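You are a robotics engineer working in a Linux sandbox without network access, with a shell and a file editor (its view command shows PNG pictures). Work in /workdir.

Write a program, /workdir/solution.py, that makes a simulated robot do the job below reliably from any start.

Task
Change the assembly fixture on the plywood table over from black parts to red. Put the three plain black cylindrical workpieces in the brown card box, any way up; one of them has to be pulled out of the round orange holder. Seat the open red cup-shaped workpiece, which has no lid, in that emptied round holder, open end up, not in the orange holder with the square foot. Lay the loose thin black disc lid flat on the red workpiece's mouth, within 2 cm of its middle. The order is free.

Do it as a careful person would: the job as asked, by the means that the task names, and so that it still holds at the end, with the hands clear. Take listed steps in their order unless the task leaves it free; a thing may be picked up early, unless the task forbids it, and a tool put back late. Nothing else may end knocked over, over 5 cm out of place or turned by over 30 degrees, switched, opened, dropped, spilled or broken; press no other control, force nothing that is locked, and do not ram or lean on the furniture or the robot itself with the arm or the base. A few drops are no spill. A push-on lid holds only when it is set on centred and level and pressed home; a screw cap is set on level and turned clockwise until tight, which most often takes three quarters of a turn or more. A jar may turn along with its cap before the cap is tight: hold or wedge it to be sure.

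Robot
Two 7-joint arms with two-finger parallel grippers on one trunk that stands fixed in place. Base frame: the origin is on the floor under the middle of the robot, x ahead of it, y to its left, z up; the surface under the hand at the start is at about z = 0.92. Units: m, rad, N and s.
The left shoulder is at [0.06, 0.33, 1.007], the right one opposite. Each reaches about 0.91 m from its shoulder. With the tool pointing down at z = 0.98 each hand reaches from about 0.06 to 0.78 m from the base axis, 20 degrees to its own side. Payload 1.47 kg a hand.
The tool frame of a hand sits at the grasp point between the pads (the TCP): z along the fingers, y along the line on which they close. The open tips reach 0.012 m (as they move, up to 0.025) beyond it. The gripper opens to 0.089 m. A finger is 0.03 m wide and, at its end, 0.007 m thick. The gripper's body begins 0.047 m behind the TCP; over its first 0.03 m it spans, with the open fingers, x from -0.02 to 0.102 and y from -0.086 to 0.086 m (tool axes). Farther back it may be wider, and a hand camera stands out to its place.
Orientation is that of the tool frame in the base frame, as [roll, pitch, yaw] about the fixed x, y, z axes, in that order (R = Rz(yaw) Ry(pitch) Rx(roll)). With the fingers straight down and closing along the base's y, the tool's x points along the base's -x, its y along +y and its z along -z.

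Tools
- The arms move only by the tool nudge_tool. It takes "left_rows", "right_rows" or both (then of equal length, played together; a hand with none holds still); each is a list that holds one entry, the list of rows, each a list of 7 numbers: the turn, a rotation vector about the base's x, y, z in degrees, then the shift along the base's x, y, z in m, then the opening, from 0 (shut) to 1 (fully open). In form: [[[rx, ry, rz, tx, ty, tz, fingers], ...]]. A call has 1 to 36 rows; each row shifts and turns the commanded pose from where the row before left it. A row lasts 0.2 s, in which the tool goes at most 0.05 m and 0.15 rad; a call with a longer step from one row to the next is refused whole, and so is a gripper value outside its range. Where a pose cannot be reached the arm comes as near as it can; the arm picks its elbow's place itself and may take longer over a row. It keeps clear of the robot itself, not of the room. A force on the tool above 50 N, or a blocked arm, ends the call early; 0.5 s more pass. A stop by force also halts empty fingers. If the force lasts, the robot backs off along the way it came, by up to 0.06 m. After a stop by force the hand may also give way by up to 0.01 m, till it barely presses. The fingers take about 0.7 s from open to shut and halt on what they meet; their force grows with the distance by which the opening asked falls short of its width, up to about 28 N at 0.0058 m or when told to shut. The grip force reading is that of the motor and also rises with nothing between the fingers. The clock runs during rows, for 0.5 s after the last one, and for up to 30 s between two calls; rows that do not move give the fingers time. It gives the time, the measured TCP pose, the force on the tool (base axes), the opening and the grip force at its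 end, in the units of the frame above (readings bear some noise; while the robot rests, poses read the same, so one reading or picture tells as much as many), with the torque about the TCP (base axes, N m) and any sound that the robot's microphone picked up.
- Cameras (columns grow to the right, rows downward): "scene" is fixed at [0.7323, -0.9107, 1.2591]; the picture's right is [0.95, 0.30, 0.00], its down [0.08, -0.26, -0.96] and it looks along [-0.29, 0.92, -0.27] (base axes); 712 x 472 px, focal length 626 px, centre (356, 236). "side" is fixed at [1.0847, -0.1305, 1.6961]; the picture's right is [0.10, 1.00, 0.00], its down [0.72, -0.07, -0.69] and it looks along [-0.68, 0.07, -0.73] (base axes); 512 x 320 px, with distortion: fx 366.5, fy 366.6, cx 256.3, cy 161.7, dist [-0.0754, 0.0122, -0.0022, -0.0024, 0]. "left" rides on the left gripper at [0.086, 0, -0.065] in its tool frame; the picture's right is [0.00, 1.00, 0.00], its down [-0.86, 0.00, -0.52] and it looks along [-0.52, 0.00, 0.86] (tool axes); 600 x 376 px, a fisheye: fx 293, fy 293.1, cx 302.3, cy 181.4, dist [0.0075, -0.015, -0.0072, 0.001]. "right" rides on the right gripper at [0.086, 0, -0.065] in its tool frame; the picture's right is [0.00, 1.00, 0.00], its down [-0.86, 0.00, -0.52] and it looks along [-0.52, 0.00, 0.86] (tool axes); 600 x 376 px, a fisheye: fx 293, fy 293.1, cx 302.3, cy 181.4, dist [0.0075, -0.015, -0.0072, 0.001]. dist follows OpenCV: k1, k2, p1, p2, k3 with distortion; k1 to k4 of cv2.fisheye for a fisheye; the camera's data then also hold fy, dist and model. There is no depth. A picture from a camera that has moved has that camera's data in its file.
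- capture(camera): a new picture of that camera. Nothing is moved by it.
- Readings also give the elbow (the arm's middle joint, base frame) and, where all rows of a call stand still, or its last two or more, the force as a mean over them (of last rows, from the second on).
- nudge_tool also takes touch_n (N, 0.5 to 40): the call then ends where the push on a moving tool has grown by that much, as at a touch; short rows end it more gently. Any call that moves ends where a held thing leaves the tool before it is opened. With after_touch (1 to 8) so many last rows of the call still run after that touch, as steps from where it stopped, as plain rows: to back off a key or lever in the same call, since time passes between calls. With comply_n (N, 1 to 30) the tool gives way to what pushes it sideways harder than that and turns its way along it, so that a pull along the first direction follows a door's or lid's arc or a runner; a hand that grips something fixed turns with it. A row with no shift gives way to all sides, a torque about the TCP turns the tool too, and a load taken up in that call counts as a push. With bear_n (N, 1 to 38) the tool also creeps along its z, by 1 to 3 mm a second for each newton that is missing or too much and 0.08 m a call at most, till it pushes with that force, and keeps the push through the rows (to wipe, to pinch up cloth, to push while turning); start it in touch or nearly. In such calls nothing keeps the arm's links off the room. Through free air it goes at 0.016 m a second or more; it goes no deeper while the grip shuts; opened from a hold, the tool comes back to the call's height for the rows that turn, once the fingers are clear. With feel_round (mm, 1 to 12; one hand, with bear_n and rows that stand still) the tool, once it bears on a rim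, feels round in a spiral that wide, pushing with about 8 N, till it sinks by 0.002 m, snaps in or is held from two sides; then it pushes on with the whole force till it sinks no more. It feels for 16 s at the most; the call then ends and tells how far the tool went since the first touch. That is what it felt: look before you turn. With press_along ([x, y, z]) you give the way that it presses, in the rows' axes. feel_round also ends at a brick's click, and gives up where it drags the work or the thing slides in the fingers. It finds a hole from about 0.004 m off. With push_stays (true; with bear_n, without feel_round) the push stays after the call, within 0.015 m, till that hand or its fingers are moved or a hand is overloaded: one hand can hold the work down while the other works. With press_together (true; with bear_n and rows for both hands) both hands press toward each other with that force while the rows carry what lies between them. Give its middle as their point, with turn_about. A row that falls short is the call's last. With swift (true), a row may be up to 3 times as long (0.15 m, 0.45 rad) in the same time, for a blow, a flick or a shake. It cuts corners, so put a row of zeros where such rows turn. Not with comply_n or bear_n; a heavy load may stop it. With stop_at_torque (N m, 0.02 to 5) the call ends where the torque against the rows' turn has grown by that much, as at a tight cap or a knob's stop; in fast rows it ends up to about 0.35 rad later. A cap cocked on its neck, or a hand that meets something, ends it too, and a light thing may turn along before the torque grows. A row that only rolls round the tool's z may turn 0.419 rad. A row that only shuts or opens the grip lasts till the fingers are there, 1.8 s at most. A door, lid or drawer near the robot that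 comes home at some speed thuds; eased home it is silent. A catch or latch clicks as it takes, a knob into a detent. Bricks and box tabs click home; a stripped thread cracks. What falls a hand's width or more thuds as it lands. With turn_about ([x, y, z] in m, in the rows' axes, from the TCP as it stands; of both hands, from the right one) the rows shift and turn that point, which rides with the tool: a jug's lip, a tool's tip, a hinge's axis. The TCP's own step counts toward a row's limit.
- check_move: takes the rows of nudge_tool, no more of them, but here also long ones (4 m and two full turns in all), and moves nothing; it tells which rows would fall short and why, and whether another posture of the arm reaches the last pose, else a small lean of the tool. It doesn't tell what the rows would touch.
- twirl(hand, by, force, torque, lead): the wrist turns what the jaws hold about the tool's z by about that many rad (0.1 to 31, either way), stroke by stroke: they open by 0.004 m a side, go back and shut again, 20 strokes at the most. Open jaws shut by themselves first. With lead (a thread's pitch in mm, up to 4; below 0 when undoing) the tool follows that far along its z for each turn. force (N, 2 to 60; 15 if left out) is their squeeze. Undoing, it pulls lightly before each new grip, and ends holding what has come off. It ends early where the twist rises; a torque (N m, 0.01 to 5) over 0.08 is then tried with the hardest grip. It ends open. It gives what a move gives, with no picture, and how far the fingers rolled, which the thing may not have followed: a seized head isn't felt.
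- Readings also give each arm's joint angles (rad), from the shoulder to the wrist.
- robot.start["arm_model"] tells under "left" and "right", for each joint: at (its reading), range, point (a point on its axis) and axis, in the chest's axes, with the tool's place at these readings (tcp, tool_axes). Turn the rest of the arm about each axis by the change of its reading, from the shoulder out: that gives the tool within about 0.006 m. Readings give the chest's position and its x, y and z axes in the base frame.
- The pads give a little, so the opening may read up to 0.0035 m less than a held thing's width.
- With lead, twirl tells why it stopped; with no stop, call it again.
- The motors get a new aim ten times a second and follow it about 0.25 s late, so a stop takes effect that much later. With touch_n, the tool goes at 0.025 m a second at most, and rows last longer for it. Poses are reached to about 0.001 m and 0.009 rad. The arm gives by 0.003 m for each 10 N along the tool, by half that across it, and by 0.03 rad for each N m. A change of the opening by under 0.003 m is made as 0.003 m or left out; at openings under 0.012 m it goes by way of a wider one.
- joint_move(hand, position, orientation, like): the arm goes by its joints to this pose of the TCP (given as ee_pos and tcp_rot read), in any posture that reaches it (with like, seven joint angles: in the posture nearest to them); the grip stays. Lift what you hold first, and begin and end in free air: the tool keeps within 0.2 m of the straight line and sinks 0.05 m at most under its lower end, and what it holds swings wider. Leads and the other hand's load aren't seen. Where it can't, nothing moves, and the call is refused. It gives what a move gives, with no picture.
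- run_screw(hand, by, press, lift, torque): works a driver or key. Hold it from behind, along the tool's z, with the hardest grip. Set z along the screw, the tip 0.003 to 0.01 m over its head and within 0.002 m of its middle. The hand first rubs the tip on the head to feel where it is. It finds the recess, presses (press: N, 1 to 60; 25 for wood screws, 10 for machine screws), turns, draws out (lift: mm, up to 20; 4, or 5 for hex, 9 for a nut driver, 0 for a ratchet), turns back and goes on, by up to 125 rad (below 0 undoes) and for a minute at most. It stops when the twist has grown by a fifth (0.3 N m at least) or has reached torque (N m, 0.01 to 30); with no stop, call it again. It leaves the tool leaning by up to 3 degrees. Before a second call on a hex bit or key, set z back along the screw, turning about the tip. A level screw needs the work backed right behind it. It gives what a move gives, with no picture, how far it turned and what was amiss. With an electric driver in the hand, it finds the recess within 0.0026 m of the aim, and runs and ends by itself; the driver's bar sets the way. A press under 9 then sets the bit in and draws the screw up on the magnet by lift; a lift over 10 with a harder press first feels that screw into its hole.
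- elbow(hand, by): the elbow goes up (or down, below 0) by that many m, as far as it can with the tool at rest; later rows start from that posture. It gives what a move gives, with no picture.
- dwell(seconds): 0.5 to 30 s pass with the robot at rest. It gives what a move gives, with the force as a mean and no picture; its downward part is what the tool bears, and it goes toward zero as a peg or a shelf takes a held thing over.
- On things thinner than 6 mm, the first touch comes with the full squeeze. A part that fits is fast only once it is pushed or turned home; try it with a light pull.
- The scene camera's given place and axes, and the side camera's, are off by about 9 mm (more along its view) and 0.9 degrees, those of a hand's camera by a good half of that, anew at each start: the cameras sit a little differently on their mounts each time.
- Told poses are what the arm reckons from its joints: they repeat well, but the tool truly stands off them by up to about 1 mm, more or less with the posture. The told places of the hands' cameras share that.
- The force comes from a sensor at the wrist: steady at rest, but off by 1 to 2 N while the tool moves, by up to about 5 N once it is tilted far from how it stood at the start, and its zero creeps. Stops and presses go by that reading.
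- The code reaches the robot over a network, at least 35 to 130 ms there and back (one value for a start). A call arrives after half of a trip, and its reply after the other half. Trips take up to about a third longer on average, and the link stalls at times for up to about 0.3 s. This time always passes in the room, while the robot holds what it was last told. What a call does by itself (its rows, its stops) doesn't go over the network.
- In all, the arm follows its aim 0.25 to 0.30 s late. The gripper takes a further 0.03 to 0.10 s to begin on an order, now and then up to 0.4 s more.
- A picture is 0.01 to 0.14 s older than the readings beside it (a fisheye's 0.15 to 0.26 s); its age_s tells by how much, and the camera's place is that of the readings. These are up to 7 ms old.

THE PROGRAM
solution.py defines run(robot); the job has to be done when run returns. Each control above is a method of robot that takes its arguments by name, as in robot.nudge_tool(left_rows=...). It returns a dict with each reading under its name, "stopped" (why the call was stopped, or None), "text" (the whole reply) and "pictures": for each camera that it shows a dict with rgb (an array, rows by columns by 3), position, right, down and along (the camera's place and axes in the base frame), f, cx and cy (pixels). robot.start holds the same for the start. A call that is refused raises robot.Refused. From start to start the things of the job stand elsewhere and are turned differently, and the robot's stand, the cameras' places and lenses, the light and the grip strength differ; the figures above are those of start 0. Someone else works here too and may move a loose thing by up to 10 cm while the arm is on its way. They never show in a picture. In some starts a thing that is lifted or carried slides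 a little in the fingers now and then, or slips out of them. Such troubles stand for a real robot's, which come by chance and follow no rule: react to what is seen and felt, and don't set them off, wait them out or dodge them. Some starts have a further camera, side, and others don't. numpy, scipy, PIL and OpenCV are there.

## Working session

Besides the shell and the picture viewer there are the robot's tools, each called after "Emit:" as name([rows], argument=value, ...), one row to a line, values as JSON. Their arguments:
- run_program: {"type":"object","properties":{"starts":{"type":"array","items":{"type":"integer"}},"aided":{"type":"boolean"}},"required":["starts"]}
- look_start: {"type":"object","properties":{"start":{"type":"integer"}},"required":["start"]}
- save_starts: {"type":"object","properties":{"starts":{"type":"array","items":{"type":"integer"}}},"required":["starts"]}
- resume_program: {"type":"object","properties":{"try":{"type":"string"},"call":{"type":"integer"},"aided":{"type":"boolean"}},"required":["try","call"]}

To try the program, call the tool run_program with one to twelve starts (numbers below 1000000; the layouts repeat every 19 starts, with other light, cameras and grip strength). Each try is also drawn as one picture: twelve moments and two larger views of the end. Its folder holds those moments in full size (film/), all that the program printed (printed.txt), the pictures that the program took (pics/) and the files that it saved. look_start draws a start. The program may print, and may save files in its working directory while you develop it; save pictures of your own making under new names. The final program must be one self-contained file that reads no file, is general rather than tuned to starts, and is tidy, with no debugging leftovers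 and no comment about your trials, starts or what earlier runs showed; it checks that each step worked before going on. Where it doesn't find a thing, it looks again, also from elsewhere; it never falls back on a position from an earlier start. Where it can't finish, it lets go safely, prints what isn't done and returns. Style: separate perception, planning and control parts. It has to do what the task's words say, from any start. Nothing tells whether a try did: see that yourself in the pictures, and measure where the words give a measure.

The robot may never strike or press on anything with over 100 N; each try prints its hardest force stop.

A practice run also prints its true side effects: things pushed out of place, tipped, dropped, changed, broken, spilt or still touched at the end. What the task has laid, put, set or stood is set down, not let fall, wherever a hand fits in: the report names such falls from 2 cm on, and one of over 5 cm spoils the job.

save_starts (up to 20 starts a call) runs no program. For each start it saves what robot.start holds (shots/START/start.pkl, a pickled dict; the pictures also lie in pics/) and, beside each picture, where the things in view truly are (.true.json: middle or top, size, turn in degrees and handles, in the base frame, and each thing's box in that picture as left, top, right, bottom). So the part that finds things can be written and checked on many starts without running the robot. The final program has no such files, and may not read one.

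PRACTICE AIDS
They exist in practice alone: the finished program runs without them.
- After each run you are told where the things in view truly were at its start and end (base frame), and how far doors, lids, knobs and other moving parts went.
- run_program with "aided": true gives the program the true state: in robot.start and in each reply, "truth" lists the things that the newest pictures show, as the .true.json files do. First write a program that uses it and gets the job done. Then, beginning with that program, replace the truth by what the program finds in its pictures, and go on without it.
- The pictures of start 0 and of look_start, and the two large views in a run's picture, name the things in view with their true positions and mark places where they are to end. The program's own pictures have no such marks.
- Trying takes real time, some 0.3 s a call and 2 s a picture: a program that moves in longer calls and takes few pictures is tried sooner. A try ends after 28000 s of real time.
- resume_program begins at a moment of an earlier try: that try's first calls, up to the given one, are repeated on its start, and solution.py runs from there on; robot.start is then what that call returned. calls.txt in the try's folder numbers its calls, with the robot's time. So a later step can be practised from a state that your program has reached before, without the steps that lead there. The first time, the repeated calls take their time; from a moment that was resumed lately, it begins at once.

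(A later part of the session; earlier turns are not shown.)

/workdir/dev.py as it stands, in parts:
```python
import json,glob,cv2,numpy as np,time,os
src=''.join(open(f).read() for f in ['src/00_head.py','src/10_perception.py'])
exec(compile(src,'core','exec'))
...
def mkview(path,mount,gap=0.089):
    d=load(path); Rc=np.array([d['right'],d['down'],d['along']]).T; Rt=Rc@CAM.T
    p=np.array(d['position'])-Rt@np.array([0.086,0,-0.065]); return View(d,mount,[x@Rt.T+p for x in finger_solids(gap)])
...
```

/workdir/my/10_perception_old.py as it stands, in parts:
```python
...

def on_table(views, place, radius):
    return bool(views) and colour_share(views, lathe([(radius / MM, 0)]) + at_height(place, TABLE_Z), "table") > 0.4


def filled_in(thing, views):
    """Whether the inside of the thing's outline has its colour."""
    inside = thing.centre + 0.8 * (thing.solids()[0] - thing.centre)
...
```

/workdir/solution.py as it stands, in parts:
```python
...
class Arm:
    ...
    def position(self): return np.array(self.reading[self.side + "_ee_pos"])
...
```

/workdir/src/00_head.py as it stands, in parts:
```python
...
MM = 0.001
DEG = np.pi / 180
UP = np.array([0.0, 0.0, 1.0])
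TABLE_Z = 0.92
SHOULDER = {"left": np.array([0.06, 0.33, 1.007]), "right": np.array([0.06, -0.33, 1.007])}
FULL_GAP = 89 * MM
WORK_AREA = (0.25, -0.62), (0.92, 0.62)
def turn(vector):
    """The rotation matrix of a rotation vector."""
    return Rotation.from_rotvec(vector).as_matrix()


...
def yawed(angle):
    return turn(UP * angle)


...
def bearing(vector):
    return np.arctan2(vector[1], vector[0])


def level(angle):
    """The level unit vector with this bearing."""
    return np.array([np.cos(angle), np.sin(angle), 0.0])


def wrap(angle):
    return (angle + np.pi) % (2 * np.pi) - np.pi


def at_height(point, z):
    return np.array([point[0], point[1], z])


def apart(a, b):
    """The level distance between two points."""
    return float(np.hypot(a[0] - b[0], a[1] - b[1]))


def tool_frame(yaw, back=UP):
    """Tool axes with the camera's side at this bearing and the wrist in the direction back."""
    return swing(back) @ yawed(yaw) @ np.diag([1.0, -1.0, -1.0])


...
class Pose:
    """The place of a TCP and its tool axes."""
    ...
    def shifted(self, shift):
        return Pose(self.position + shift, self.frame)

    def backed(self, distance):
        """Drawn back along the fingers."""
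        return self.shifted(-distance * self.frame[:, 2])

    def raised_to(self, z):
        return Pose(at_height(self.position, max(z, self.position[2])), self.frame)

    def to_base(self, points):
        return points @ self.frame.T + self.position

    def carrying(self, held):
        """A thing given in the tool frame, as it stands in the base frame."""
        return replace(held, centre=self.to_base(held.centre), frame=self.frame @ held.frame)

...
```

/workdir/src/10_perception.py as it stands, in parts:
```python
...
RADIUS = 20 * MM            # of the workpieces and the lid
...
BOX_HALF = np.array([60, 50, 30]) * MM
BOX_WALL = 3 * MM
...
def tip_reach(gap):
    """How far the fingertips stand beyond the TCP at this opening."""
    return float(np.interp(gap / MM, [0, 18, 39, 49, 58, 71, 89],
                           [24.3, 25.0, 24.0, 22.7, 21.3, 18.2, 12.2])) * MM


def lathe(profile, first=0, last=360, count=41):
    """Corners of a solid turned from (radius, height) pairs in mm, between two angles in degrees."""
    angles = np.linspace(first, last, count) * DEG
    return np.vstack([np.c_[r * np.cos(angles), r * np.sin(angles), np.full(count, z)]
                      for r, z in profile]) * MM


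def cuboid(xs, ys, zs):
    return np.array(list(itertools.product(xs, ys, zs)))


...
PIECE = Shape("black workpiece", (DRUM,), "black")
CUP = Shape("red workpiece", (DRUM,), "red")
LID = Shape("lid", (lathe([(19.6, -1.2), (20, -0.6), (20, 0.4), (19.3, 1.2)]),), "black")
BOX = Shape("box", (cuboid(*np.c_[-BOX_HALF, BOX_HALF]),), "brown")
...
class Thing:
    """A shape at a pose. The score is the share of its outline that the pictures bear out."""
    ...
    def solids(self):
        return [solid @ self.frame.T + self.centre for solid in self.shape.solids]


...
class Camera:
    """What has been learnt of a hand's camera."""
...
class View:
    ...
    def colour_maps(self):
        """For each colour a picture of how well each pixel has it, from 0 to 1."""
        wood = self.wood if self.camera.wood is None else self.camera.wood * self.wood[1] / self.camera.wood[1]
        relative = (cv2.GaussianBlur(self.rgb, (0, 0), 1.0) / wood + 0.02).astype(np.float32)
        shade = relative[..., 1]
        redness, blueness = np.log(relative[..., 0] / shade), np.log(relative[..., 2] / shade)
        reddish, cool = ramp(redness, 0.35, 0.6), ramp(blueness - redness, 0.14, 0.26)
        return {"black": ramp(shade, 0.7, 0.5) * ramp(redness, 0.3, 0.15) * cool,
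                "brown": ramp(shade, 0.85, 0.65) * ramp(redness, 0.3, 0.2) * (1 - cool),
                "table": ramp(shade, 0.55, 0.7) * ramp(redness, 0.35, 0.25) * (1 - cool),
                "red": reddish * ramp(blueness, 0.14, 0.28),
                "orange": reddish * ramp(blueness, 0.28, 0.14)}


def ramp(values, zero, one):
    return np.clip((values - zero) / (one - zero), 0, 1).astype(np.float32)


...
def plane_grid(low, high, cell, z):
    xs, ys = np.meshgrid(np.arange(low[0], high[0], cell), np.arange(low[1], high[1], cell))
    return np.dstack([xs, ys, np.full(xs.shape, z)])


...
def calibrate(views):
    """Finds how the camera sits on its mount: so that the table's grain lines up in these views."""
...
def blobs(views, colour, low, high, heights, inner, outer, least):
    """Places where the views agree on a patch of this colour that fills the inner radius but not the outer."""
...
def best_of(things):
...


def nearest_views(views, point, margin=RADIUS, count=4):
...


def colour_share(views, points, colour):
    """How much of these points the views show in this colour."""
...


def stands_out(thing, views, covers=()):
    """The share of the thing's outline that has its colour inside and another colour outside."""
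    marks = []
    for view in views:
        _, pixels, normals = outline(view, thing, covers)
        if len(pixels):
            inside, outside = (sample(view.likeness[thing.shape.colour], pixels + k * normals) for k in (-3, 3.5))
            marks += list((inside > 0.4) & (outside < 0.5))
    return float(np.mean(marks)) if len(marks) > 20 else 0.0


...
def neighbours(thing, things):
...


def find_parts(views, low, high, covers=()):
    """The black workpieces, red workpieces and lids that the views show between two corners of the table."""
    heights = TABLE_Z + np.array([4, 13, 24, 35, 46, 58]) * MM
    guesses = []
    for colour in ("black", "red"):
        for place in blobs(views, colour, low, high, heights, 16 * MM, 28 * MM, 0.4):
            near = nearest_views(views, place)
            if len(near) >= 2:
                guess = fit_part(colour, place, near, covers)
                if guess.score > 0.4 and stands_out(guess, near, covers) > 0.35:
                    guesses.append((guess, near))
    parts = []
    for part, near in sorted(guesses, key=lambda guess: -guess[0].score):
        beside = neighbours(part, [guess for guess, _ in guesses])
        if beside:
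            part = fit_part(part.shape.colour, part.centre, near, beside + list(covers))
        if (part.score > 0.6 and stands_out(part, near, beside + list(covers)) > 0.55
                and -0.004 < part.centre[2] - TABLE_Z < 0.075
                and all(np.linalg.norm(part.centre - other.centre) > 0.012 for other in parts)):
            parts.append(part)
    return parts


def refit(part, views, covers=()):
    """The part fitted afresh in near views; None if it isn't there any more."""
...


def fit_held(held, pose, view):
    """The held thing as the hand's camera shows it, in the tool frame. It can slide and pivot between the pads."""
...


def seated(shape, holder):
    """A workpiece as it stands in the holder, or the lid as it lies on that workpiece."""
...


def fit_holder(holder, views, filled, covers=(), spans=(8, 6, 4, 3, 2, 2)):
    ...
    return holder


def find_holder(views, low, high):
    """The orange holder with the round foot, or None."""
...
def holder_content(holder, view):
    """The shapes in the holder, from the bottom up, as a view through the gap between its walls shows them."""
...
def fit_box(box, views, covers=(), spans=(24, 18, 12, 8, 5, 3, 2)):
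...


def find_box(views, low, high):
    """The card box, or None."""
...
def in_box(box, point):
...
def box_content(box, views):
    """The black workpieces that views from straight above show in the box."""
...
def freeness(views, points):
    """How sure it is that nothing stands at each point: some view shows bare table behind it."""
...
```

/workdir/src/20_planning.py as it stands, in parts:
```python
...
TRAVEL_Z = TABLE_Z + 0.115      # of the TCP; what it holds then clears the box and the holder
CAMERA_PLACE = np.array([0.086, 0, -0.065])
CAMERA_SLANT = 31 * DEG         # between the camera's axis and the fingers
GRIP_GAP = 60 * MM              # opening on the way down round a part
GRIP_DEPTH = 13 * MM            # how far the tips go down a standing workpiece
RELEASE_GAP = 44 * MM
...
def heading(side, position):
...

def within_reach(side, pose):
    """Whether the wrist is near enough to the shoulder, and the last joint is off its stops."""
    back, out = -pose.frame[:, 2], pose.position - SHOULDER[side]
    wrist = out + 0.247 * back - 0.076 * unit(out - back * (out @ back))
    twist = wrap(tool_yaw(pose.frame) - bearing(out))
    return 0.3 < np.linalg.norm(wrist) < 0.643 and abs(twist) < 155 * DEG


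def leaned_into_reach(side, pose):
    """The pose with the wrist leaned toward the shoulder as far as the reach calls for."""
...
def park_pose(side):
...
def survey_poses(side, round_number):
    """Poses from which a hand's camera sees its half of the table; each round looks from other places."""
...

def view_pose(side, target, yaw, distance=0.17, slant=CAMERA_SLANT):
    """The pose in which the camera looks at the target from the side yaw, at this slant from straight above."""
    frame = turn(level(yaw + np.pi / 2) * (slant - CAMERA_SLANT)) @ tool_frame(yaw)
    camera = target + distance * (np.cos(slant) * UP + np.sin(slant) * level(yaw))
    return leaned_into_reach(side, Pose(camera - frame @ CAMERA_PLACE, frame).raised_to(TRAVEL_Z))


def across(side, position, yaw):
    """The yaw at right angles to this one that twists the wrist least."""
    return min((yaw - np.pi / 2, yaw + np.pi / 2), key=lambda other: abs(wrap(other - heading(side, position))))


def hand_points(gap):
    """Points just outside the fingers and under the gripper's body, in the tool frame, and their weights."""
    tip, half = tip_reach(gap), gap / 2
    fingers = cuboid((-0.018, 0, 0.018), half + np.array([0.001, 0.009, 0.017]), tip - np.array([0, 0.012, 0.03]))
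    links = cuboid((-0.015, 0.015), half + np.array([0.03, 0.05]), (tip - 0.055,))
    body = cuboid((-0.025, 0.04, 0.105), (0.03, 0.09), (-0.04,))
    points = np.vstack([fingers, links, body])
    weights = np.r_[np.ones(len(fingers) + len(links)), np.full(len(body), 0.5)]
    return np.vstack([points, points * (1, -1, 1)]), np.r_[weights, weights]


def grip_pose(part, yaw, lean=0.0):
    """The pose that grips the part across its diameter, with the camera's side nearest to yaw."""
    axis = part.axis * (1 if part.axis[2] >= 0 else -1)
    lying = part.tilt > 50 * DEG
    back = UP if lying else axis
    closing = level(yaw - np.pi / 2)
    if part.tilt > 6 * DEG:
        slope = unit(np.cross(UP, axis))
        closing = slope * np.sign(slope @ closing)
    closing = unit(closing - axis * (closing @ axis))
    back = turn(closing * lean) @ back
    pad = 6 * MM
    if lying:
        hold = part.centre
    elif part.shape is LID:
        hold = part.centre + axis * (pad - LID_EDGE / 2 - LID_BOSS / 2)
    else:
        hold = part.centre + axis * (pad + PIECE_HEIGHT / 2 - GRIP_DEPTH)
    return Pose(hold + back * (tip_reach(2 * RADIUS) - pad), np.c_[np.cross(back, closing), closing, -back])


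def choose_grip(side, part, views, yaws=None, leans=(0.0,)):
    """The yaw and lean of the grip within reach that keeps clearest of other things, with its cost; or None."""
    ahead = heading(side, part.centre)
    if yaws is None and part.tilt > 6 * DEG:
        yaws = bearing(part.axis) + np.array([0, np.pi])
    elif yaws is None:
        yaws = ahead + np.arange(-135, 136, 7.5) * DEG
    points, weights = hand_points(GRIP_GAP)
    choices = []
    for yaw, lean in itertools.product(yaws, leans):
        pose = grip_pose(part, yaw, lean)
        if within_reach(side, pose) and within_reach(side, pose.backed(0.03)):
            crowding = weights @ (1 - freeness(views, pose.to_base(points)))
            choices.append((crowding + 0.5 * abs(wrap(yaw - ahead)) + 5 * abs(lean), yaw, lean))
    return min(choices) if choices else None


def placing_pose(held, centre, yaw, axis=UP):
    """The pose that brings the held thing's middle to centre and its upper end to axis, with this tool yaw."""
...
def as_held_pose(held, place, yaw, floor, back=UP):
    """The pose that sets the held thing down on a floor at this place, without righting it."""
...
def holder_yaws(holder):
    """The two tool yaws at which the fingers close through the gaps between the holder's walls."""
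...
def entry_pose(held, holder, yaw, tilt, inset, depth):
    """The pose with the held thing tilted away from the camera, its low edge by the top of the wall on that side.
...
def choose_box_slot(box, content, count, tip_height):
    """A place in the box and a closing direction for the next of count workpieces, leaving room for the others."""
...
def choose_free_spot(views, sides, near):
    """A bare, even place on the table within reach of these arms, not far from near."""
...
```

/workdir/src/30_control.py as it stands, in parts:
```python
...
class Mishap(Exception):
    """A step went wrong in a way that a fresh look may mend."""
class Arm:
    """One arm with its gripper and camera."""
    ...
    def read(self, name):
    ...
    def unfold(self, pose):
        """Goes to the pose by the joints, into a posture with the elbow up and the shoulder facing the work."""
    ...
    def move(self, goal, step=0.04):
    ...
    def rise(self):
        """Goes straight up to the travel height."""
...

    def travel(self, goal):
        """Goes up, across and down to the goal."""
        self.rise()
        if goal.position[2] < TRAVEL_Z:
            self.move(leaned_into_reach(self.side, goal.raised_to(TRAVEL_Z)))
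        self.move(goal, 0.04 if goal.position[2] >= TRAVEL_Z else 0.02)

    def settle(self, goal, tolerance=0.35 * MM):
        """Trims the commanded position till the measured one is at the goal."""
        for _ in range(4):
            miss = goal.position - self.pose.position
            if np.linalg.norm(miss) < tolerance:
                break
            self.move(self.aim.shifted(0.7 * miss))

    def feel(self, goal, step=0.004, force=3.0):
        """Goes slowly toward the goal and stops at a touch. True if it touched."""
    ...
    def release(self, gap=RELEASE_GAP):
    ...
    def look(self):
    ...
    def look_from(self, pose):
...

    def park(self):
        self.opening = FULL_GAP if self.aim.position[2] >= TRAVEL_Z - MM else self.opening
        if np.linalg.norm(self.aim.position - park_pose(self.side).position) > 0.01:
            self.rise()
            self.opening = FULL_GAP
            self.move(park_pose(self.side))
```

```bash
cd /workdir && python3 - <<'EOF'
s=open('src/20_planning.py').read()
a=s.index('def view_pose'); b=s.index('def across')
s=s[:a]+'''def view_pose(side, target, yaw, distance=0.17, slant=24 * DEG, lean=0.0):
    """The pose that puts the camera on the side yaw of the target, at this slant from straight above it."""
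    frame = turn(-level(yaw + np.pi / 2) * lean) @ tool_frame(yaw)
    camera = target + distance * (np.cos(slant) * UP + np.sin(slant) * level(yaw))
    return leaned_into_reach(side, Pose(camera - frame @ CAMERA_PLACE, frame).raised_to(TRAVEL_Z))


'''+s[b:]
s=s.replace('''CAMERA_SLANT = 31 * DEG         # between the camera's axis and the fingers\n''','')
s=s.replace('''def within_reach(''','''def nearer_side(position):
    return min(SHOULDER, key=lambda side: apart(position, SHOULDER[side]))


def within_reach(''')
open('src/20_planning.py','w').write(s)
s=open('src/30_control.py').read()
a=s.index('    def travel('); b=s.index('    def settle(')
s=s[:a]+'''    def lower(self, goal, step=0.005):
        """Goes slowly to a goal among the things on the table, where nothing should be in the way."""
        if self.feel(goal, step):
            raise Mishap(f"the {self.side} hand met something on its way")

    def travel(self, goal):
        """Goes up, across and down to the goal."""
        self.rise()
        self.move(leaned_into_reach(self.side, goal.raised_to(TRAVEL_Z)))
        if goal.position[2] < TRAVEL_Z:
            self.lower(goal)

'''+s[b:]
a=s.index('    def park(')
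s=s[:a]+'''    def park(self):
        if np.linalg.norm(self.aim.position - park_pose(self.side).position) > 0.01:
            self.rise()
            self.opening = FULL_GAP
            self.move(park_pose(self.side))
'''
open('src/30_control.py','w').write(s)
EOF
cat > src/40_job.py <<'EOF'


# ---------------------------------------------------------------------------- the job

BLACK_COUNT = 3
ROUNDS = 8


@dataclass
class Scene:
    """What is known of the table."""
    views: list
    holder: Thing
    box: Thing
    loose: list                                     # parts outside the holder and the box
    in_holder: list = field(default_factory=list)   # shapes, from the bottom up
    in_box: list = field(default_factory=list)

    def loose_part(self, shape):
        for part in self.loose:
            if part.shape is shape:
                return part
        raise Mishap(f"no loose {shape.name} is in sight")

    def undone(self):
        steps = [(len(self.in_box) >= BLACK_COUNT, "the three black workpieces are not all in the box"),
                 (CUP in self.in_holder, "the red workpiece is not in the round holder"),
                 (LID in self.in_holder, "the lid is not on the red workpiece")]
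        return [words for done, words in steps if not done]


class Job:
    def __init__(self, robot):
        self.arms = {side: Arm(robot, side) for side in SHOULDER}
        self.scene = None

    def use(self, side):
        """This arm, with the other one out of its way."""
        for other in self.arms.values():
            if other.side != side:
                other.park()
        return self.arms[side]

    # ---- looking

    def survey(self, round_number):
        views = []
        for side in self.arms:
            arm = self.use(side)
            arm.opening = FULL_GAP
            own = [arm.look_from(pose) for pose in survey_poses(side, round_number)]
            if not arm.camera.calibrated:
                calibrate(own)
            views += own
        holder, box = find_holder(views, *WORK_AREA), find_box(views, *WORK_AREA)
        if holder is None or box is None:
            raise Mishap("the round holder or the box is not in sight")
        parts = find_parts(views, *WORK_AREA)
        loose = [part for part in parts if not in_box(box, part.centre)
                 and np.linalg.norm(part.centre - seated(part.shape, holder).centre) > 0.015]
        self.scene = Scene(views, holder, box, loose)
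        self.inspect_box()
        self.inspect_holder()

    def inspect_box(self):
        """Looks straight into the box."""
        scene = self.scene
        arm = self.use(nearer_side(scene.box.centre))
        ahead = heading(arm.side, scene.box.centre)
        view = arm.look_from(view_pose(arm.side, scene.box.centre, ahead, 0.2, 0.0, 25 * DEG))
        self.track_box(view)
        scene.in_box = box_content(scene.box, [view])

    def track_box(self, view, covers=()):
        box = fit_box(self.scene.box, [view], covers, spans=(10, 8, 5, 3, 2))
        if box.score < 0.45 or apart(box.centre, self.scene.box.centre) > 0.006:
            raise Mishap("the box is not where it was")
        self.scene.box = box

    def holder_yaw(self, side):
        """The tool yaw for work in the holder."""
        holder = self.scene.holder
        choice = choose_grip(side, seated(PIECE, holder), self.scene.views, holder_yaws(holder))
        if choice is None:
            raise Mishap("the holder is out of reach")
        return choice[1]

    def inspect_holder(self):
        """Looks at the holder through the gap between its walls, then from the side that the hand works from."""
        scene = self.scene
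        arm = self.use(nearer_side(scene.holder.centre))
        middle, yaw = seated(PIECE, scene.holder).centre, self.holder_yaw(arm.side)
        views, covers = [], []
        for side_yaw in (across(arm.side, middle, yaw), yaw):
            views.append(arm.look_from(view_pose(arm.side, middle, side_yaw)))
            covers += [arm.load] if arm.held else []
        scene.in_holder = holder_content(scene.holder, views[0])
        holder = fit_holder(scene.holder, views, bool(scene.in_holder), covers)
        if holder.score < 0.55 or apart(holder.centre, scene.holder.centre) > 0.008:
            raise Mishap("the holder is not where it was")
        scene.holder = holder
        return views[-1]

    # ---- taking and putting

    def take(self, arm, part, yaw, lean=0.0, covers=(), clearance=0.022):
        """Grips the part after a last look from close above it, and lifts it."""
        grip = grip_pose(part, yaw, lean)
        arm.opening = GRIP_GAP
        arm.travel(grip.backed(clearance))
        seen = refit(part, [arm.look()], covers)
        if seen is None or np.linalg.norm(seen.centre - part.centre) > 0.004:
            raise Mishap(f"the {part.shape.name} is not where it was")
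        if arm.feel(grip, 0.003):
            if np.linalg.norm(arm.pose.position - grip.position) > 0.004:
                raise Mishap(f"the fingers met something beside the {part.shape.name}")
            grip = arm.pose.backed(0.002)
        arm.settle(grip, 0.6 * MM)
        arm.grip(part)
        arm.move(arm.aim.shifted(UP * clearance), 0.005)
        arm.rise()

    def pick(self, side, part, yaw, lean):
        """Measures a loose part from two sides and takes it."""
        arm = self.use(side)
        covers = neighbours(part, self.scene.loose)
        views = [arm.look_from(view_pose(side, part.centre, side_yaw))
                 for side_yaw in (across(side, part.centre, yaw), yaw)]
        seen = refit(part, views, covers)
        if seen is None:
            raise Mishap(f"the {part.shape.name} is not where it was")
        self.take(arm, seen, yaw, lean, covers)
        self.scene.loose.remove(part)
        self.check_grip(arm, arm.look())
        return arm

    def check_grip(self, arm, view):
        """Takes note of how the held thing sits in the fingers now."""
        held = fit_held(arm.held, arm.pose, view)
        if held.score > 0.5:
            arm.held = held

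    def put_down(self, arm, pose, gap=RELEASE_GAP, leeway=0.009):
        """Lowers the held thing till it touches, which should be near this pose, and lets go."""
        arm.travel(pose.shifted(UP * leeway))
        if not arm.feel(pose.shifted(-UP * leeway), 0.0015):
            raise Mishap(f"the {arm.held.shape.name} found nothing to stand on")
        part = arm.load
        arm.release(gap)
        arm.move(arm.aim.backed(0.03), 0.01)
        arm.rise()
        return part

    def put_aside(self, arm, sides):
        """Sets the held thing on a free spot that these arms reach."""
        spot = choose_free_spot(self.scene.views, sides, arm.pose.position)
        pose = placing_pose(arm.held, spot, heading(arm.side, spot))
        pose = pose.shifted(UP * (TABLE_Z - np.vstack(pose.carrying(arm.held).solids())[:, 2].min()))
        part = self.put_down(arm, pose, GRIP_GAP)
        self.scene.loose.append(part)
        return part

    def fetch(self, side, part):
        """Gets the part into this hand, by way of a nearer spot if it is too far off for an upright grip."""
        choice = choose_grip(side, part, self.scene.views)
        if choice is None:
            leans = np.array([0, -12, 12, -24, 24]) * DEG
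            choices = [(choose_grip(helper, part, self.scene.views, leans=leans), helper) for helper in self.arms]
            if not any(choice for choice, _ in choices):
                raise Mishap(f"the {part.shape.name} is out of reach")
            (_, yaw, lean), helper = min(choice for choice in choices if choice[0])
            part = self.put_aside(self.pick(helper, part, yaw, lean), {side, helper})
            part = Thing(part.shape, part.centre, np.eye(3))
            self.scene.loose[-1] = part
            choice = choose_grip(side, part, self.scene.views)
        return self.pick(side, part, *choice[1:])

    # ---- the steps

    def put_in_box(self, arm):
        scene = self.scene
        count = len(scene.in_box)
        ahead = heading(arm.side, scene.box.centre)
        self.track_box(arm.look_from(view_pose(arm.side, scene.box.centre, ahead, 0.2, 10 * DEG)), [arm.load])
        bottom = np.vstack(arm.held.solids())[:, 2].max()
        place, closing = choose_box_slot(scene.box, scene.in_box, BLACK_COUNT - count, bottom - tip_reach(arm.gap))
        self.put_down(arm, as_held_pose(arm.held, place, across(arm.side, place, closing), TABLE_Z + BOX_WALL))
        self.inspect_box()
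        if len(scene.in_box) <= count:
            raise Mishap("the black workpiece doesn't show in the box")

    def empty_holder(self):
        arm = self.use(nearer_side(self.scene.holder.centre))
        piece = seated(PIECE, self.scene.holder)
        self.take(arm, piece, self.holder_yaw(arm.side), covers=[self.scene.holder], clearance=0.036)
        self.scene.in_holder = []
        self.put_in_box(arm)

    def put_in_holder(self, shape):
        """Leads the cup or the lid in between the holder's walls, low edge first, and sets it down."""
        scene = self.scene
        arm = self.fetch(nearer_side(scene.holder.centre), scene.loose_part(shape))
        wanted = scene.in_holder + [shape]
        self.check_grip(arm, self.inspect_holder())
        holder, yaw = scene.holder, self.holder_yaw(arm.side)
        tilt, depth = (15 * DEG, 5 * MM) if shape is LID else (8 * DEG, 2.8 * MM)

        def entry(tilt, inset, depth):
            return entry_pose(arm.held, holder, yaw, tilt, inset, depth)

        arm.travel(entry(tilt, 3 * MM, -6 * MM))
        arm.look()
        arm.settle(entry(tilt, 3 * MM, -6 * MM))
        arm.lower(entry(tilt, 3 * MM, depth), 0.0015)
        arm.settle(entry(tilt, 3 * MM, depth), 0.5 * MM)
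        arm.lower(entry(tilt, -1 * MM, depth), 0.001)
        arm.look()
        for share in (0.75, 0.5, 0.25):
            arm.lower(entry(tilt * share, -1 * MM, depth + (1 - share) * 3 * MM), 0.001)
        arm.look()
        home = placing_pose(arm.held, seated(shape, holder).centre, yaw)
        arm.lower(entry(0, 0.5 * MM, depth + 4 * MM), 0.001)
        arm.lower(home.shifted(UP * 4 * MM), 0.003)
        if not arm.feel(home.shifted(-UP * 5 * MM), 0.001):
            raise Mishap(f"the {shape.name} found nothing to rest on")
        arm.look()
        arm.release(GRIP_GAP)
        arm.move(arm.aim.shifted(UP * 0.03), 0.01)
        self.inspect_holder()
        if scene.in_holder != wanted:
            raise Mishap(f"the {shape.name} doesn't show in the holder")

    def work(self):
        scene = self.scene
        if scene.in_holder == [PIECE]:
            self.empty_holder()
        while len(scene.in_box) < BLACK_COUNT:
            self.put_in_box(self.fetch(nearer_side(scene.box.centre), scene.loose_part(PIECE)))
        for shape in (CUP, LID):
            if shape not in scene.in_holder:
                self.put_in_holder(shape)
        self.inspect_box()

    def free_hands(self):
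        for arm in self.arms.values():
            if arm.held:
                arm.rise()
                self.put_aside(arm, {arm.side})
            elif arm.opening < RELEASE_GAP:
                arm.release(GRIP_GAP)
            arm.rise()


def run(robot):
    job = Job(robot)
    for side, arm in job.arms.items():
        arm.unfold(park_pose(side))
    for round_number in range(ROUNDS):
        try:
            job.free_hands()
            job.survey(round_number)
            job.work()
            if not job.scene.undone():
                break
        except Mishap as mishap:
            print(f"Looking again: {mishap}.")
    job.free_hands()
    for arm in job.arms.values():
        arm.park()
    undone = job.scene.undone() if job.scene else ["the holder and the box were not found"]
    print("Not done: " + "; ".join(undone) + "." if undone else "Done.")
EOF
cat > src/90_debug.py <<'EOF'


# ---- debugging tail (development only)
import pickle as _pk, time as _time, traceback as _tb
np.set_printoptions(precision=1, suppress=True, linewidth=250)
_LOG = []; _REC = []; _STATE = {"n": 0, "t": 0.0, "depth": 0}
def _fmt(x):
    if isinstance(x, Thing): return "%s%s tilt%.1f@%.0f yaw%.1f s%.2f" % (x.shape.name[:5], x.centre / MM, x.tilt / DEG, bearing(x.axis) / DEG, x.yaw / DEG, x.score)
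    if isinstance(x, Pose): return "P%s" % (x.position / MM)
    if isinstance(x, Shape): return x.name[:5]
    if isinstance(x, (list, tuple)): return "[" + ", ".join(_fmt(v) for v in x) + "]"
    if isinstance(x, float): return "%.3f" % x
    if isinstance(x, np.ndarray): return str(x / MM)
    return str(x)[:120]
def _log(*a): _LOG.append("%3d %5.1f " % (_STATE["n"], _STATE["t"]) + " ".join(_fmt(x) if not isinstance(x, str) else x for x in a))
def _wrap(name):
    f = globals()[name]
    def g(*a, **k):
        _STATE["depth"] += 1
        try: r = f(*a, **k)
        finally: _STATE["depth"] -= 1
        if _STATE["depth"] == 0: _log(name, r)
        return r
    globals()[name] = g
for _n in ("find_parts find_holder find_box refit fit_held fit_holder fit_box holder_content box_content choose_grip choose_box_slot choose_free_spot " + globals().get("_MORE", "")).split():
    if _n in globals(): _wrap(_n)
def _wrapm(name):
    f = getattr(Arm, name)
    def g(self, *a, **k):
        r = f(self, *a, **k)
        _log(self.side[0], name, (self.pose.position - a[0].position) if a and isinstance(a[0], Pose) else "", "->", r, "F", str(np.array(self.read("ft_force"))), "T", str(np.array(self.read("ft_torque")) * 1000), "gap %.1f" % (self.gap / MM), self.pose, self.held or "")
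        return r
    setattr(Arm, name, g)
for _n in "feel settle grip".split(): _wrapm(_n)
class _Spy:
    def __init__(s, robot): s._r = robot; s.start = robot.start; s.Refused = robot.Refused; _REC.append(("start", {}, {k: v for k, v in robot.start.items() if k != "pictures"}))
    def __getattr__(s, name):
        def call(**k):
            r = getattr(s._r, name)(**k); _STATE["n"] += 1; _STATE["t"] = r.get("t", _STATE["t"])
            rec = dict(r)
            if "pictures" in r: rec["pictures"] = {c: {kk: v for kk, v in p.items() if kk != "rgb"} for c, p in r["pictures"].items()}
            _REC.append((name, k, rec))
            if r.get("stopped"): _log("STOP", r["stopped"][:150])
            for key in r:
                if "sound" in key and r[key]: _log("SOUND", str(r[key])[:100])
            return r
        return call
_run = run
_print = print
def print(*a): _log("PRINT", *a); _print("[%d %.0fs]" % (_STATE["n"], _STATE["t"]), *a)
def run(robot):
    try: _run(_Spy(robot))
    except Exception: _print(_tb.format_exc()[-900:])
    finally:
        open("log.txt", "w").write("\n".join(_LOG) + "\n"); _pk.dump(_REC, open("rec.pkl", "wb"))
EOF
cat > build.sh <<'EOF'
#!/bin/bash
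cd /workdir
cat src/00_head.py src/10_perception.py src/20_planning.py src/30_control.py src/40_job.py > solution.py
if [ "$1" != "final" ]; then cat src/90_debug.py >> solution.py; fi
python3 -c "import ast;ast.parse(open('solution.py').read())" && wc -l solution.py
EOF
chmod +x build.sh; sed -i "s#\['src/00_head.py','src/10_perception.py'\]#['src/00_head.py','src/10_perception.py','src/20_planning.py','src/30_control.py','src/40_job.py']#" dev.py; ./build.sh
cat > t6.py <<'EOF'
from dev import *
import sys
for s in map(int,sys.argv[1:]):
    views=[];t0=time.time()
    for side in('left','right'):
        m=Camera(); vs=[mkview(f,m) for f in sorted(glob.glob(f'runs/005_start{s}/pics/*_{side}.png'))[1:]]
        calibrate(vs); views+=vs
    parts=find_parts(views,*WORK_AREA); h=find_holder(views,*WORK_AREA); b=find_box(views,*WORK_AREA)
    for p in parts:
        print(p.shape.name,p.centre/MM,'%.2f'%p.score,[ (lambda c: c and np.array([c[0],c[1]/DEG,c[2]/DEG]))(choose_grip(sd,p,views,leans=np.array([0,12,-12])*DEG)) for sd in SHOULDER])
    print('holder',choose_grip('right',seated(PIECE,h),views,holder_yaws(h)),[choose_grip('right',seated(PIECE,h),views,[y]) for y in holder_yaws(h)])
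    t=time.time(); print('spot',choose_free_spot(views,{'left','right'},np.array([0.6,0.25,1])),time.time()-t)
    content=[]
    for n in (3,2,1):
        t=time.time(); pl,cl=choose_box_slot(b,content,n,0.012); print('slot',(pl-b.centre)@b.frame/MM,(cl-b.yaw)/DEG,'%.2f'%(time.time()-t)); content.append(Thing(PIECE,pl,np.eye(3)))
EOF
python3 t6.py 1 13
```

```text
1303 solution.py
red workpiece [488.33 321.93 932.55] 0.95 [array([ 0.  , -1.08,  0.  ]), None]
lid [ 531.72 -146.64  953.9 ] 0.93 [array([  0.55, 320.17,   0.  ]), array([  1.03, 320.17,   0.  ])]
black workpiece [399.06 160.44 930.8 ] 0.95 [array([  3.  , -26.57,   0.  ]), array([  3.72, -27.16,   0.  ])]
black workpiece [373.41 196.39 930.73] 0.92 [array([ 10.02, -23.09,   0.  ]), array([ 10.66, -23.27,   0.  ])]
holder (np.float64(0.6235675895977129), np.float64(1.5160014916629767), 0.0) [(np.float64(0.9486621096947422), np.float64(-1.6255911619268164), 0.0), (np.float64(0.6235675895977129), np.float64(1.5160014916629767), 0.0)]
spot [0.49 0.13 0.92] 0.39052605628967285
slot [  6. -20.   0.] 0.0 0.03
slot [ 8. 24.  0.] 0.0 0.02
slot [-34.  -0.   0.] 90.00000000000001 0.02
red workpiece [650.64 197.85 932.86] 0.93 [array([2.28, 9.89, 0.  ]), None]
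lid [ 533.11 -146.35  953.89] 0.82 [array([  0.3 , 325.03,   0.  ]), array([  0.7 , 325.03,   0.  ])]
black workpiece [372.87 197.48 930.73] 0.87 [array([  9.91, -22.96,   0.  ]), array([ 10.7 , -23.17,   0.  ])]
black workpiece [399.49 161.7  931.47] 0.76 [array([  3.1 , -26.37,   0.  ]), array([  3.74, -27.12,   0.  ])]
lid [550.85 617.26 925.11] 0.71 [array([64.03, 78.5 ,  0.  ]), None]
holder (np.float64(0.6215304333051028), np.float64(1.5132340479640258), 0.0) [(np.float64(1.0038789174861467), np.float64(-1.6283586056257673), 0.0), (np.float64(0.6215304333051028), np.float64(1.5132340479640258), 0.0)]
spot [0.49 0.13 0.92] 0.38758373260498047Traceback (most recent call last):
  File "/workdir/t6.py", line 15, in <module>
    t=time.time(); pl,cl=choose_box_slot(b,content,n,0.012); print('slot',(pl-b.centre)@b.frame/MM,(cl-b.yaw)/DEG,'%.2f'%(time.time()-t)); content.append(Thing(PIECE,pl,np.eye(3)))
                         ~~~~~~~~~~~~~~~^^^^^^^^^^^^^^^^^^^
  File "core", line 820, in choose_box_slot
AttributeError: 'NoneType' object has no attribute 'centre'
```

```bash
cd /workdir && cat > t7.py <<'EOF'
from dev import *
import sys
s=int(sys.argv[1])
m=Camera(); views=[mkview(f,m) for f in sorted(glob.glob(f'runs/005_start{s}/pics/*_right.png'))[1:]]
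calibrate(views)
for place in blobs(views, "brown", *WORK_AREA, [TABLE_Z + BOX_HALF[2]], 48 * MM, 90 * MM, 0.1):
    near = nearest_views(views, place, 0.04)
    tries = [fit_box(Thing(BOX, place, yawed(yaw)), near) for yaw in np.arange(0, 180, 22.5) * DEG]
    b=best_of(tries); print(place,b.centre,b.score,stands_out(b,near))
ims=[]
for v in (views[1],views[5]):
    L=v.likeness
    ims.append(np.hstack([v.rgb[...,::-1].astype(np.uint8),(np.dstack([L['black'],L['table'],L['brown']])*255).astype(np.uint8)]))
cv2.imwrite('my/m.png',np.vstack(ims))
EOF
python3 t7.py 13
```

```text
[ 0.54 -0.26  0.95] [ 0.54 -0.26  0.95] 0.13197278911564625 0.15122615803814715
[0.48 0.35 0.95] [0.48 0.35 0.95] 0.0 0.0
[0.81 0.1  0.95] [0.78 0.09 0.95] 0.24778761061946902 0.05333333333333334
[ 0.45 -0.13  0.95] [ 0.47 -0.13  0.95] 0.10388247639034627 0.07966457023060797
[0.39 0.13 0.95] [0.4  0.12 0.95] 0.3034300791556728 0.010582010582010581
[0.68 0.18 0.95] [0.68 0.18 0.95] 0.0 0.0
[0.26 0.19 0.95] [0.27 0.21 0.95] 0.208 0.0
[ 0.67 -0.12  0.95] [ 0.66 -0.11  0.95] 0.13333333333333333 0.09
```

View /workdir/my/m.png

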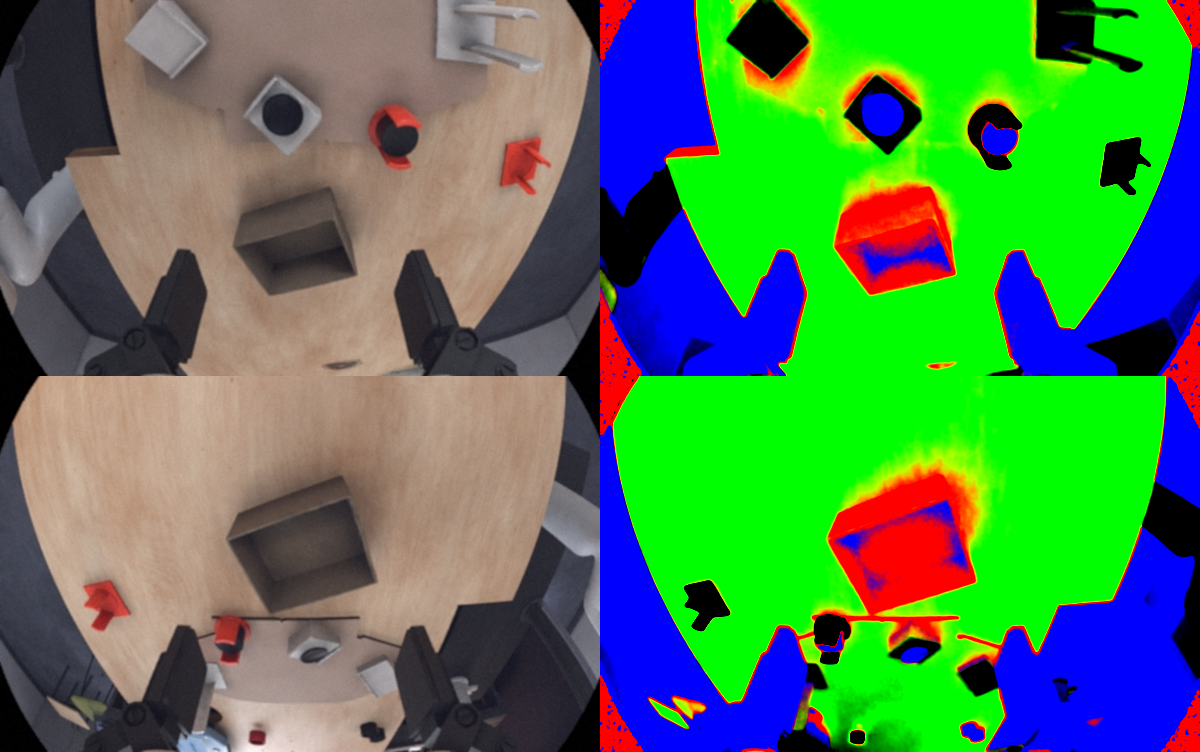

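```bash
cd /workdir && python3 - <<'EOF'
def patch(f,*pairs):
    s=open(f).read()
    for a,b in zip(pairs[::2],pairs[1::2]):
        assert a in s,(f,a)
        s=s.replace(a,b)
    open(f,'w').write(s)
open('patch.py','w').write('''def patch(f,*pairs):
    f='/workdir/src/'+f
    s=open(f).read()
    for a,b in zip(pairs[::2],pairs[1::2]):
        assert a in s,(f,a)
        s=s.replace(a,b)
    open(f,'w').write(s)
def between(f,a,b,new):
    f='/workdir/src/'+f
    s=open(f).read(); i=s.index(a); j=s.index(b,i) if b else len(s)
    open(f,'w').write(s[:i]+new+s[j:])
''')
exec(open('patch.py').read())
patch('10_perception.py',
'''ramp(redness, 0.3, 0.2) * (1 - cool),''','''ramp(redness, 0.3, 0.2),''',
'''def stands_out(''','''def on_table(views, place, radius):
    """Whether a good part of a ring round this place is bare table."""
    return bool(views) and freeness(views, lathe([(radius / MM, 0)]) + at_height(place, TABLE_Z)).mean() > 0.4


def stands_out(''',
'''            if len(near) >= 2:
''','''            if len(near) >= 2 and on_table(near, place, 0.055):
''',
'''        tries = [fit_box(Thing(BOX, place, yawed(yaw)), near) for yaw in np.arange(0, 180, 22.5) * DEG]
        found += [box for box in tries if box.score > 0.45 and stands_out(box, near) > 0.35]
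''','''        if on_table(near, place, 0.11):
            tries = [fit_box(Thing(BOX, place, yawed(yaw)), near) for yaw in np.arange(0, 180, 22.5) * DEG]
            found += [box for box in tries if box.score > 0.45 and stands_out(box, near) > 0.35]
''')
between('20_planning.py','def hand_points','def grip_pose','''def crowding(pose, views, others):
    """How near the open hand at this pose comes to the other parts, and to whatever the views show standing."""
    tip, half = tip_reach(GRIP_GAP), GRIP_GAP / 2
    sides = np.array([[-1], [1]])
    fingers = pose.to_base(np.vstack([
        cuboid(np.linspace(-0.016, 0.016, 5), (sides * (half + np.array([0, 0.014]))).ravel(), (tip, tip - 0.02)),
        cuboid((-0.015, 0.015), (sides * (half + np.array([0.03, 0.05]))).ravel(), (tip - 0.055,))]))
    body = pose.to_base(np.vstack([plane_grid(low, high, 0.01, -0.04).reshape(-1, 3) for low, high in
                                   (((-0.03, -0.1), (0.031, 0.101)), ((0.04, -0.05), (0.121, 0.051)))]))
    cost = 0.5 * (1 - freeness(views, fingers)).sum() + 0.5 * np.sqrt((1 - freeness(views, body)).sum())
    for other in others:
        room = np.linalg.norm(fingers[:, :2] - other.centre[:2], axis=1).min() - RADIUS
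        cost += max(0.0, 12 - room / MM)
    return cost


''')
patch('20_planning.py',
'def choose_grip(side, part, views, yaws=None, leans=(0.0,)):','def choose_grip(side, part, views, others=(), yaws=None, leans=(0.0,)):',
'''    points, weights = hand_points(GRIP_GAP)
''','',
'''            crowding = weights @ (1 - freeness(views, pose.to_base(points)))
            choices.append((crowding + 0.5 * abs(wrap(yaw - ahead)) + 5 * abs(lean), yaw, lean))
''','''            cost = crowding(pose, views, others) + 0.3 * abs(wrap(yaw - ahead)) + 5 * abs(lean)
            choices.append((cost, yaw, lean))
''')
patch('40_job.py',
'self.scene.views, holder_yaws(holder))','self.scene.views, yaws=holder_yaws(holder))',
'''        choice = choose_grip(side, part, self.scene.views)
        if choice is None:
''','''        views, others = self.scene.views, neighbours(part, self.scene.loose)
        choice = choose_grip(side, part, views, others)
        if choice is None:
''',
'choose_grip(helper, part, self.scene.views, leans=leans)','choose_grip(helper, part, views, others, leans=leans)')
EOF
sed -i 's/choose_grip(sd,p,views,leans/choose_grip(sd,p,views,neighbours(p,parts),leans/; s/views,holder_yaws(h)),/views,yaws=holder_yaws(h)),/; s/views,\[y\])/views,yaws=[y])[0]/' t6.py; python3 t6.py 1 13; ./build.sh
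```

```text
red workpiece [488.33 321.93 932.55] 0.95 [array([ 0.  , -1.08,  0.  ]), None]
lid [ 531.72 -146.64  953.9 ] 0.93 [array([  0.03, 320.17,   0.  ]), array([  0.32, 320.17,   0.  ])]
black workpiece [399.06 160.44 930.8 ] 0.95 [array([  4.91, -41.57,   0.  ]), array([  5.39, -42.16,   0.  ])]
black workpiece [373.41 196.39 930.73] 0.92 [array([  8.14, -38.09,   0.  ]), array([  8.46, -38.27,   0.  ])]
holder (np.float64(0.3741405537586277), np.float64(1.5160014916629767), 0.0) [np.float64(0.5683372423183102), np.float64(0.3741405537586277)]
spot [0.49 0.13 0.92] 0.3268294334411621
slot [  6. -20.   0.] 0.0 0.03
slot [ 8. 24.  0.] 0.0 0.02
slot [-34.  -0.   0.] 90.0 0.02
red workpiece [650.64 197.85 932.86] 0.93 [array([   3.84, -147.61,  -12.  ]), None]
lid [ 533.11 -146.35  953.89] 0.82 [array([  0.08, 325.03,   0.  ]), array([  0.32, 325.03,   0.  ])]
black workpiece [372.87 197.48 930.73] 0.87 [array([  7.25, -37.96,   0.  ]), array([  7.67, -38.17,   0.  ])]
black workpiece [399.49 161.7  931.47] 0.76 [array([  4.86, -41.37,   0.  ]), array([  5.47, -42.12,   0.  ])]
lid [550.85 617.26 925.11] 0.71 [array([29.91, 78.5 ,  0.  ]), None]
holder (np.float64(0.37291825998306166), np.float64(1.5132340479640258), 0.0) [np.float64(0.5695595360938761), np.float64(0.37291825998306166)]
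spot [0.49 0.13 0.92] 0.35805606842041016
slot [  6. -20.   0.] 0.0 0.03
slot [ 8. 24.  0.] 0.0 0.02
slot [-34.   0.   0.] 90.0 0.02
1314 solution.py
```

```bash
cd /workdir && python3 - <<'EOF'
exec(open('patch.py').read())
patch('10_perception.py','''    return bool(views) and freeness(views, lathe([(radius / MM, 0)]) + at_height(place, TABLE_Z)).mean() > 0.4
''','''    return bool(views) and colour_share(views, lathe([(radius / MM, 0)]) + at_height(place, TABLE_Z), "table") > 0.35
''')
EOF
python3 t6.py 13 | head -6 | cut -c1-60; ./build.sh
```

```text
red workpiece [650.64 197.85 932.86] 0.93 [array([   3.84, -
lid [ 533.11 -146.35  953.89] 0.82 [array([  0.08, 325.03,  
black workpiece [372.87 197.48 930.73] 0.87 [array([  7.25, 
black workpiece [399.49 161.7  931.47] 0.76 [array([  4.86, 
lid [550.85 617.26 925.11] 0.71 [array([29.91, 78.5 ,  0.  ]
holder (np.float64(0.37291825998306166), np.float64(1.513234
1314 solution.py
```

Emit:
run_program(starts=[0])

```text
start 0: the program ran to its end; ended at 646 s after 398 calls; force stops 0; side effects: lid ramp doesn't lie flat; picture: runs/006_start0/film.png
truly, at the start (base frame, m): workpiece middle [0.423, 0.146, 0.933], turned 0.0 degrees; card box top [0.595, -0.362, 0.922], turned 21.0 degrees; workpiece middle [0.449, 0.11, 0.933], turned 50.0 degrees; workpiece middle [0.695, -0.218, 0.944], turned 0.0 degrees; workpiece middle [0.696, 0.182, 0.932], turned -99.0 degrees; round holder top [0.695, -0.218, 0.932], turned 0.0 degrees; workpiece lid middle [0.582, -0.196, 0.953], turned 140.0 degrees; steep ramp block middle [0.472, -0.119, 0.944], turned -52.0 degrees; shallow ramp block middle [0.581, -0.2, 0.942], turned 140.0 degrees; fixture board middle [0.619, -0.126, 0.923],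 turned 0.0 degrees; card box middle [0.595, -0.362, 0.95], turned 21.0 degrees
truly, at the end (base frame, m): workpiece middle [0.423, 0.146, 0.933], turned 0.0 degrees; card box top [0.595, -0.362, 0.922], turned 21.0 degrees; workpiece middle [0.449, 0.11, 0.933], turned 50.0 degrees; workpiece middle [0.695, -0.217, 0.944], turned 2.0 degrees; workpiece middle [0.591, -0.097, 0.938], turned -140.0 degrees; round holder top [0.694, -0.216, 0.932], turned 1.0 degrees; workpiece lid middle [0.582, -0.196, 0.953], turned 140.0 degrees; card box middle [0.595, -0.362, 0.95], turned 21.0 degrees; shallow ramp block middle [0.581, -0.2, 0.942], turned 140.0 degrees; round holder middle [0.694, -0.216, 0.949], turned 5.0 degrees; steep ramp block middle [0.472, -0.119, 0.944], turned -52.0 degrees; teach pendant raise button middle [0.815, 0.313, 0.967], slid to -0.0 (shut 0.0, open 0.003); teach pendant power button middle [0.811, 0.273, 0.967], slid to -0.0 (shut 0.0, open 0.003); fixture board middle [0.619, -0.126, 0.923], turned 0.0 degrees; teach pendant stop button middle [0.805, 0.221, 0.981], slid to 0.0 (shut 0.0, open 0.008)
truly, parts that move: teach pendant raise button slides from 0 (shut) to 3 (open) mm: -0 at the start, -0 to -0 on the way, -0 at the end; teach pendant power button slides from 0 (shut) to 3 (open) mm: -0 at the start, -0 to -0 on the way, -0 at the end; teach pendant stop button slides from 0 (shut) to 8 (open) mm: 0 at the start, 0 to 0 on the way, 0 at the end; teach pendant lower button slides from 0 (shut) to 3 (open) mm: -0 at the start, -0 to -0 on the way, -0 at the end
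[82 140s] Looking again: the holder is not where it was.
[142 238s] Looking again: the holder is not where it was.
[144 246s] Looking again: the right hand met something on its way.
[187 319s] Looking again: the holder is not where it was.
[238 402s] Looking again: the red workpiece slipped out of the fingers.
[315 514s] Looking again: the right hand met something on its way.
[394 638s] Looking again: the right hand met something on its way.
[396 642s] Looking again: the red workpiece slipped out of the fingers.
[398 646s] Not done: the red workpiece is not in the round holder; the lid is not on the red workpiece.
```

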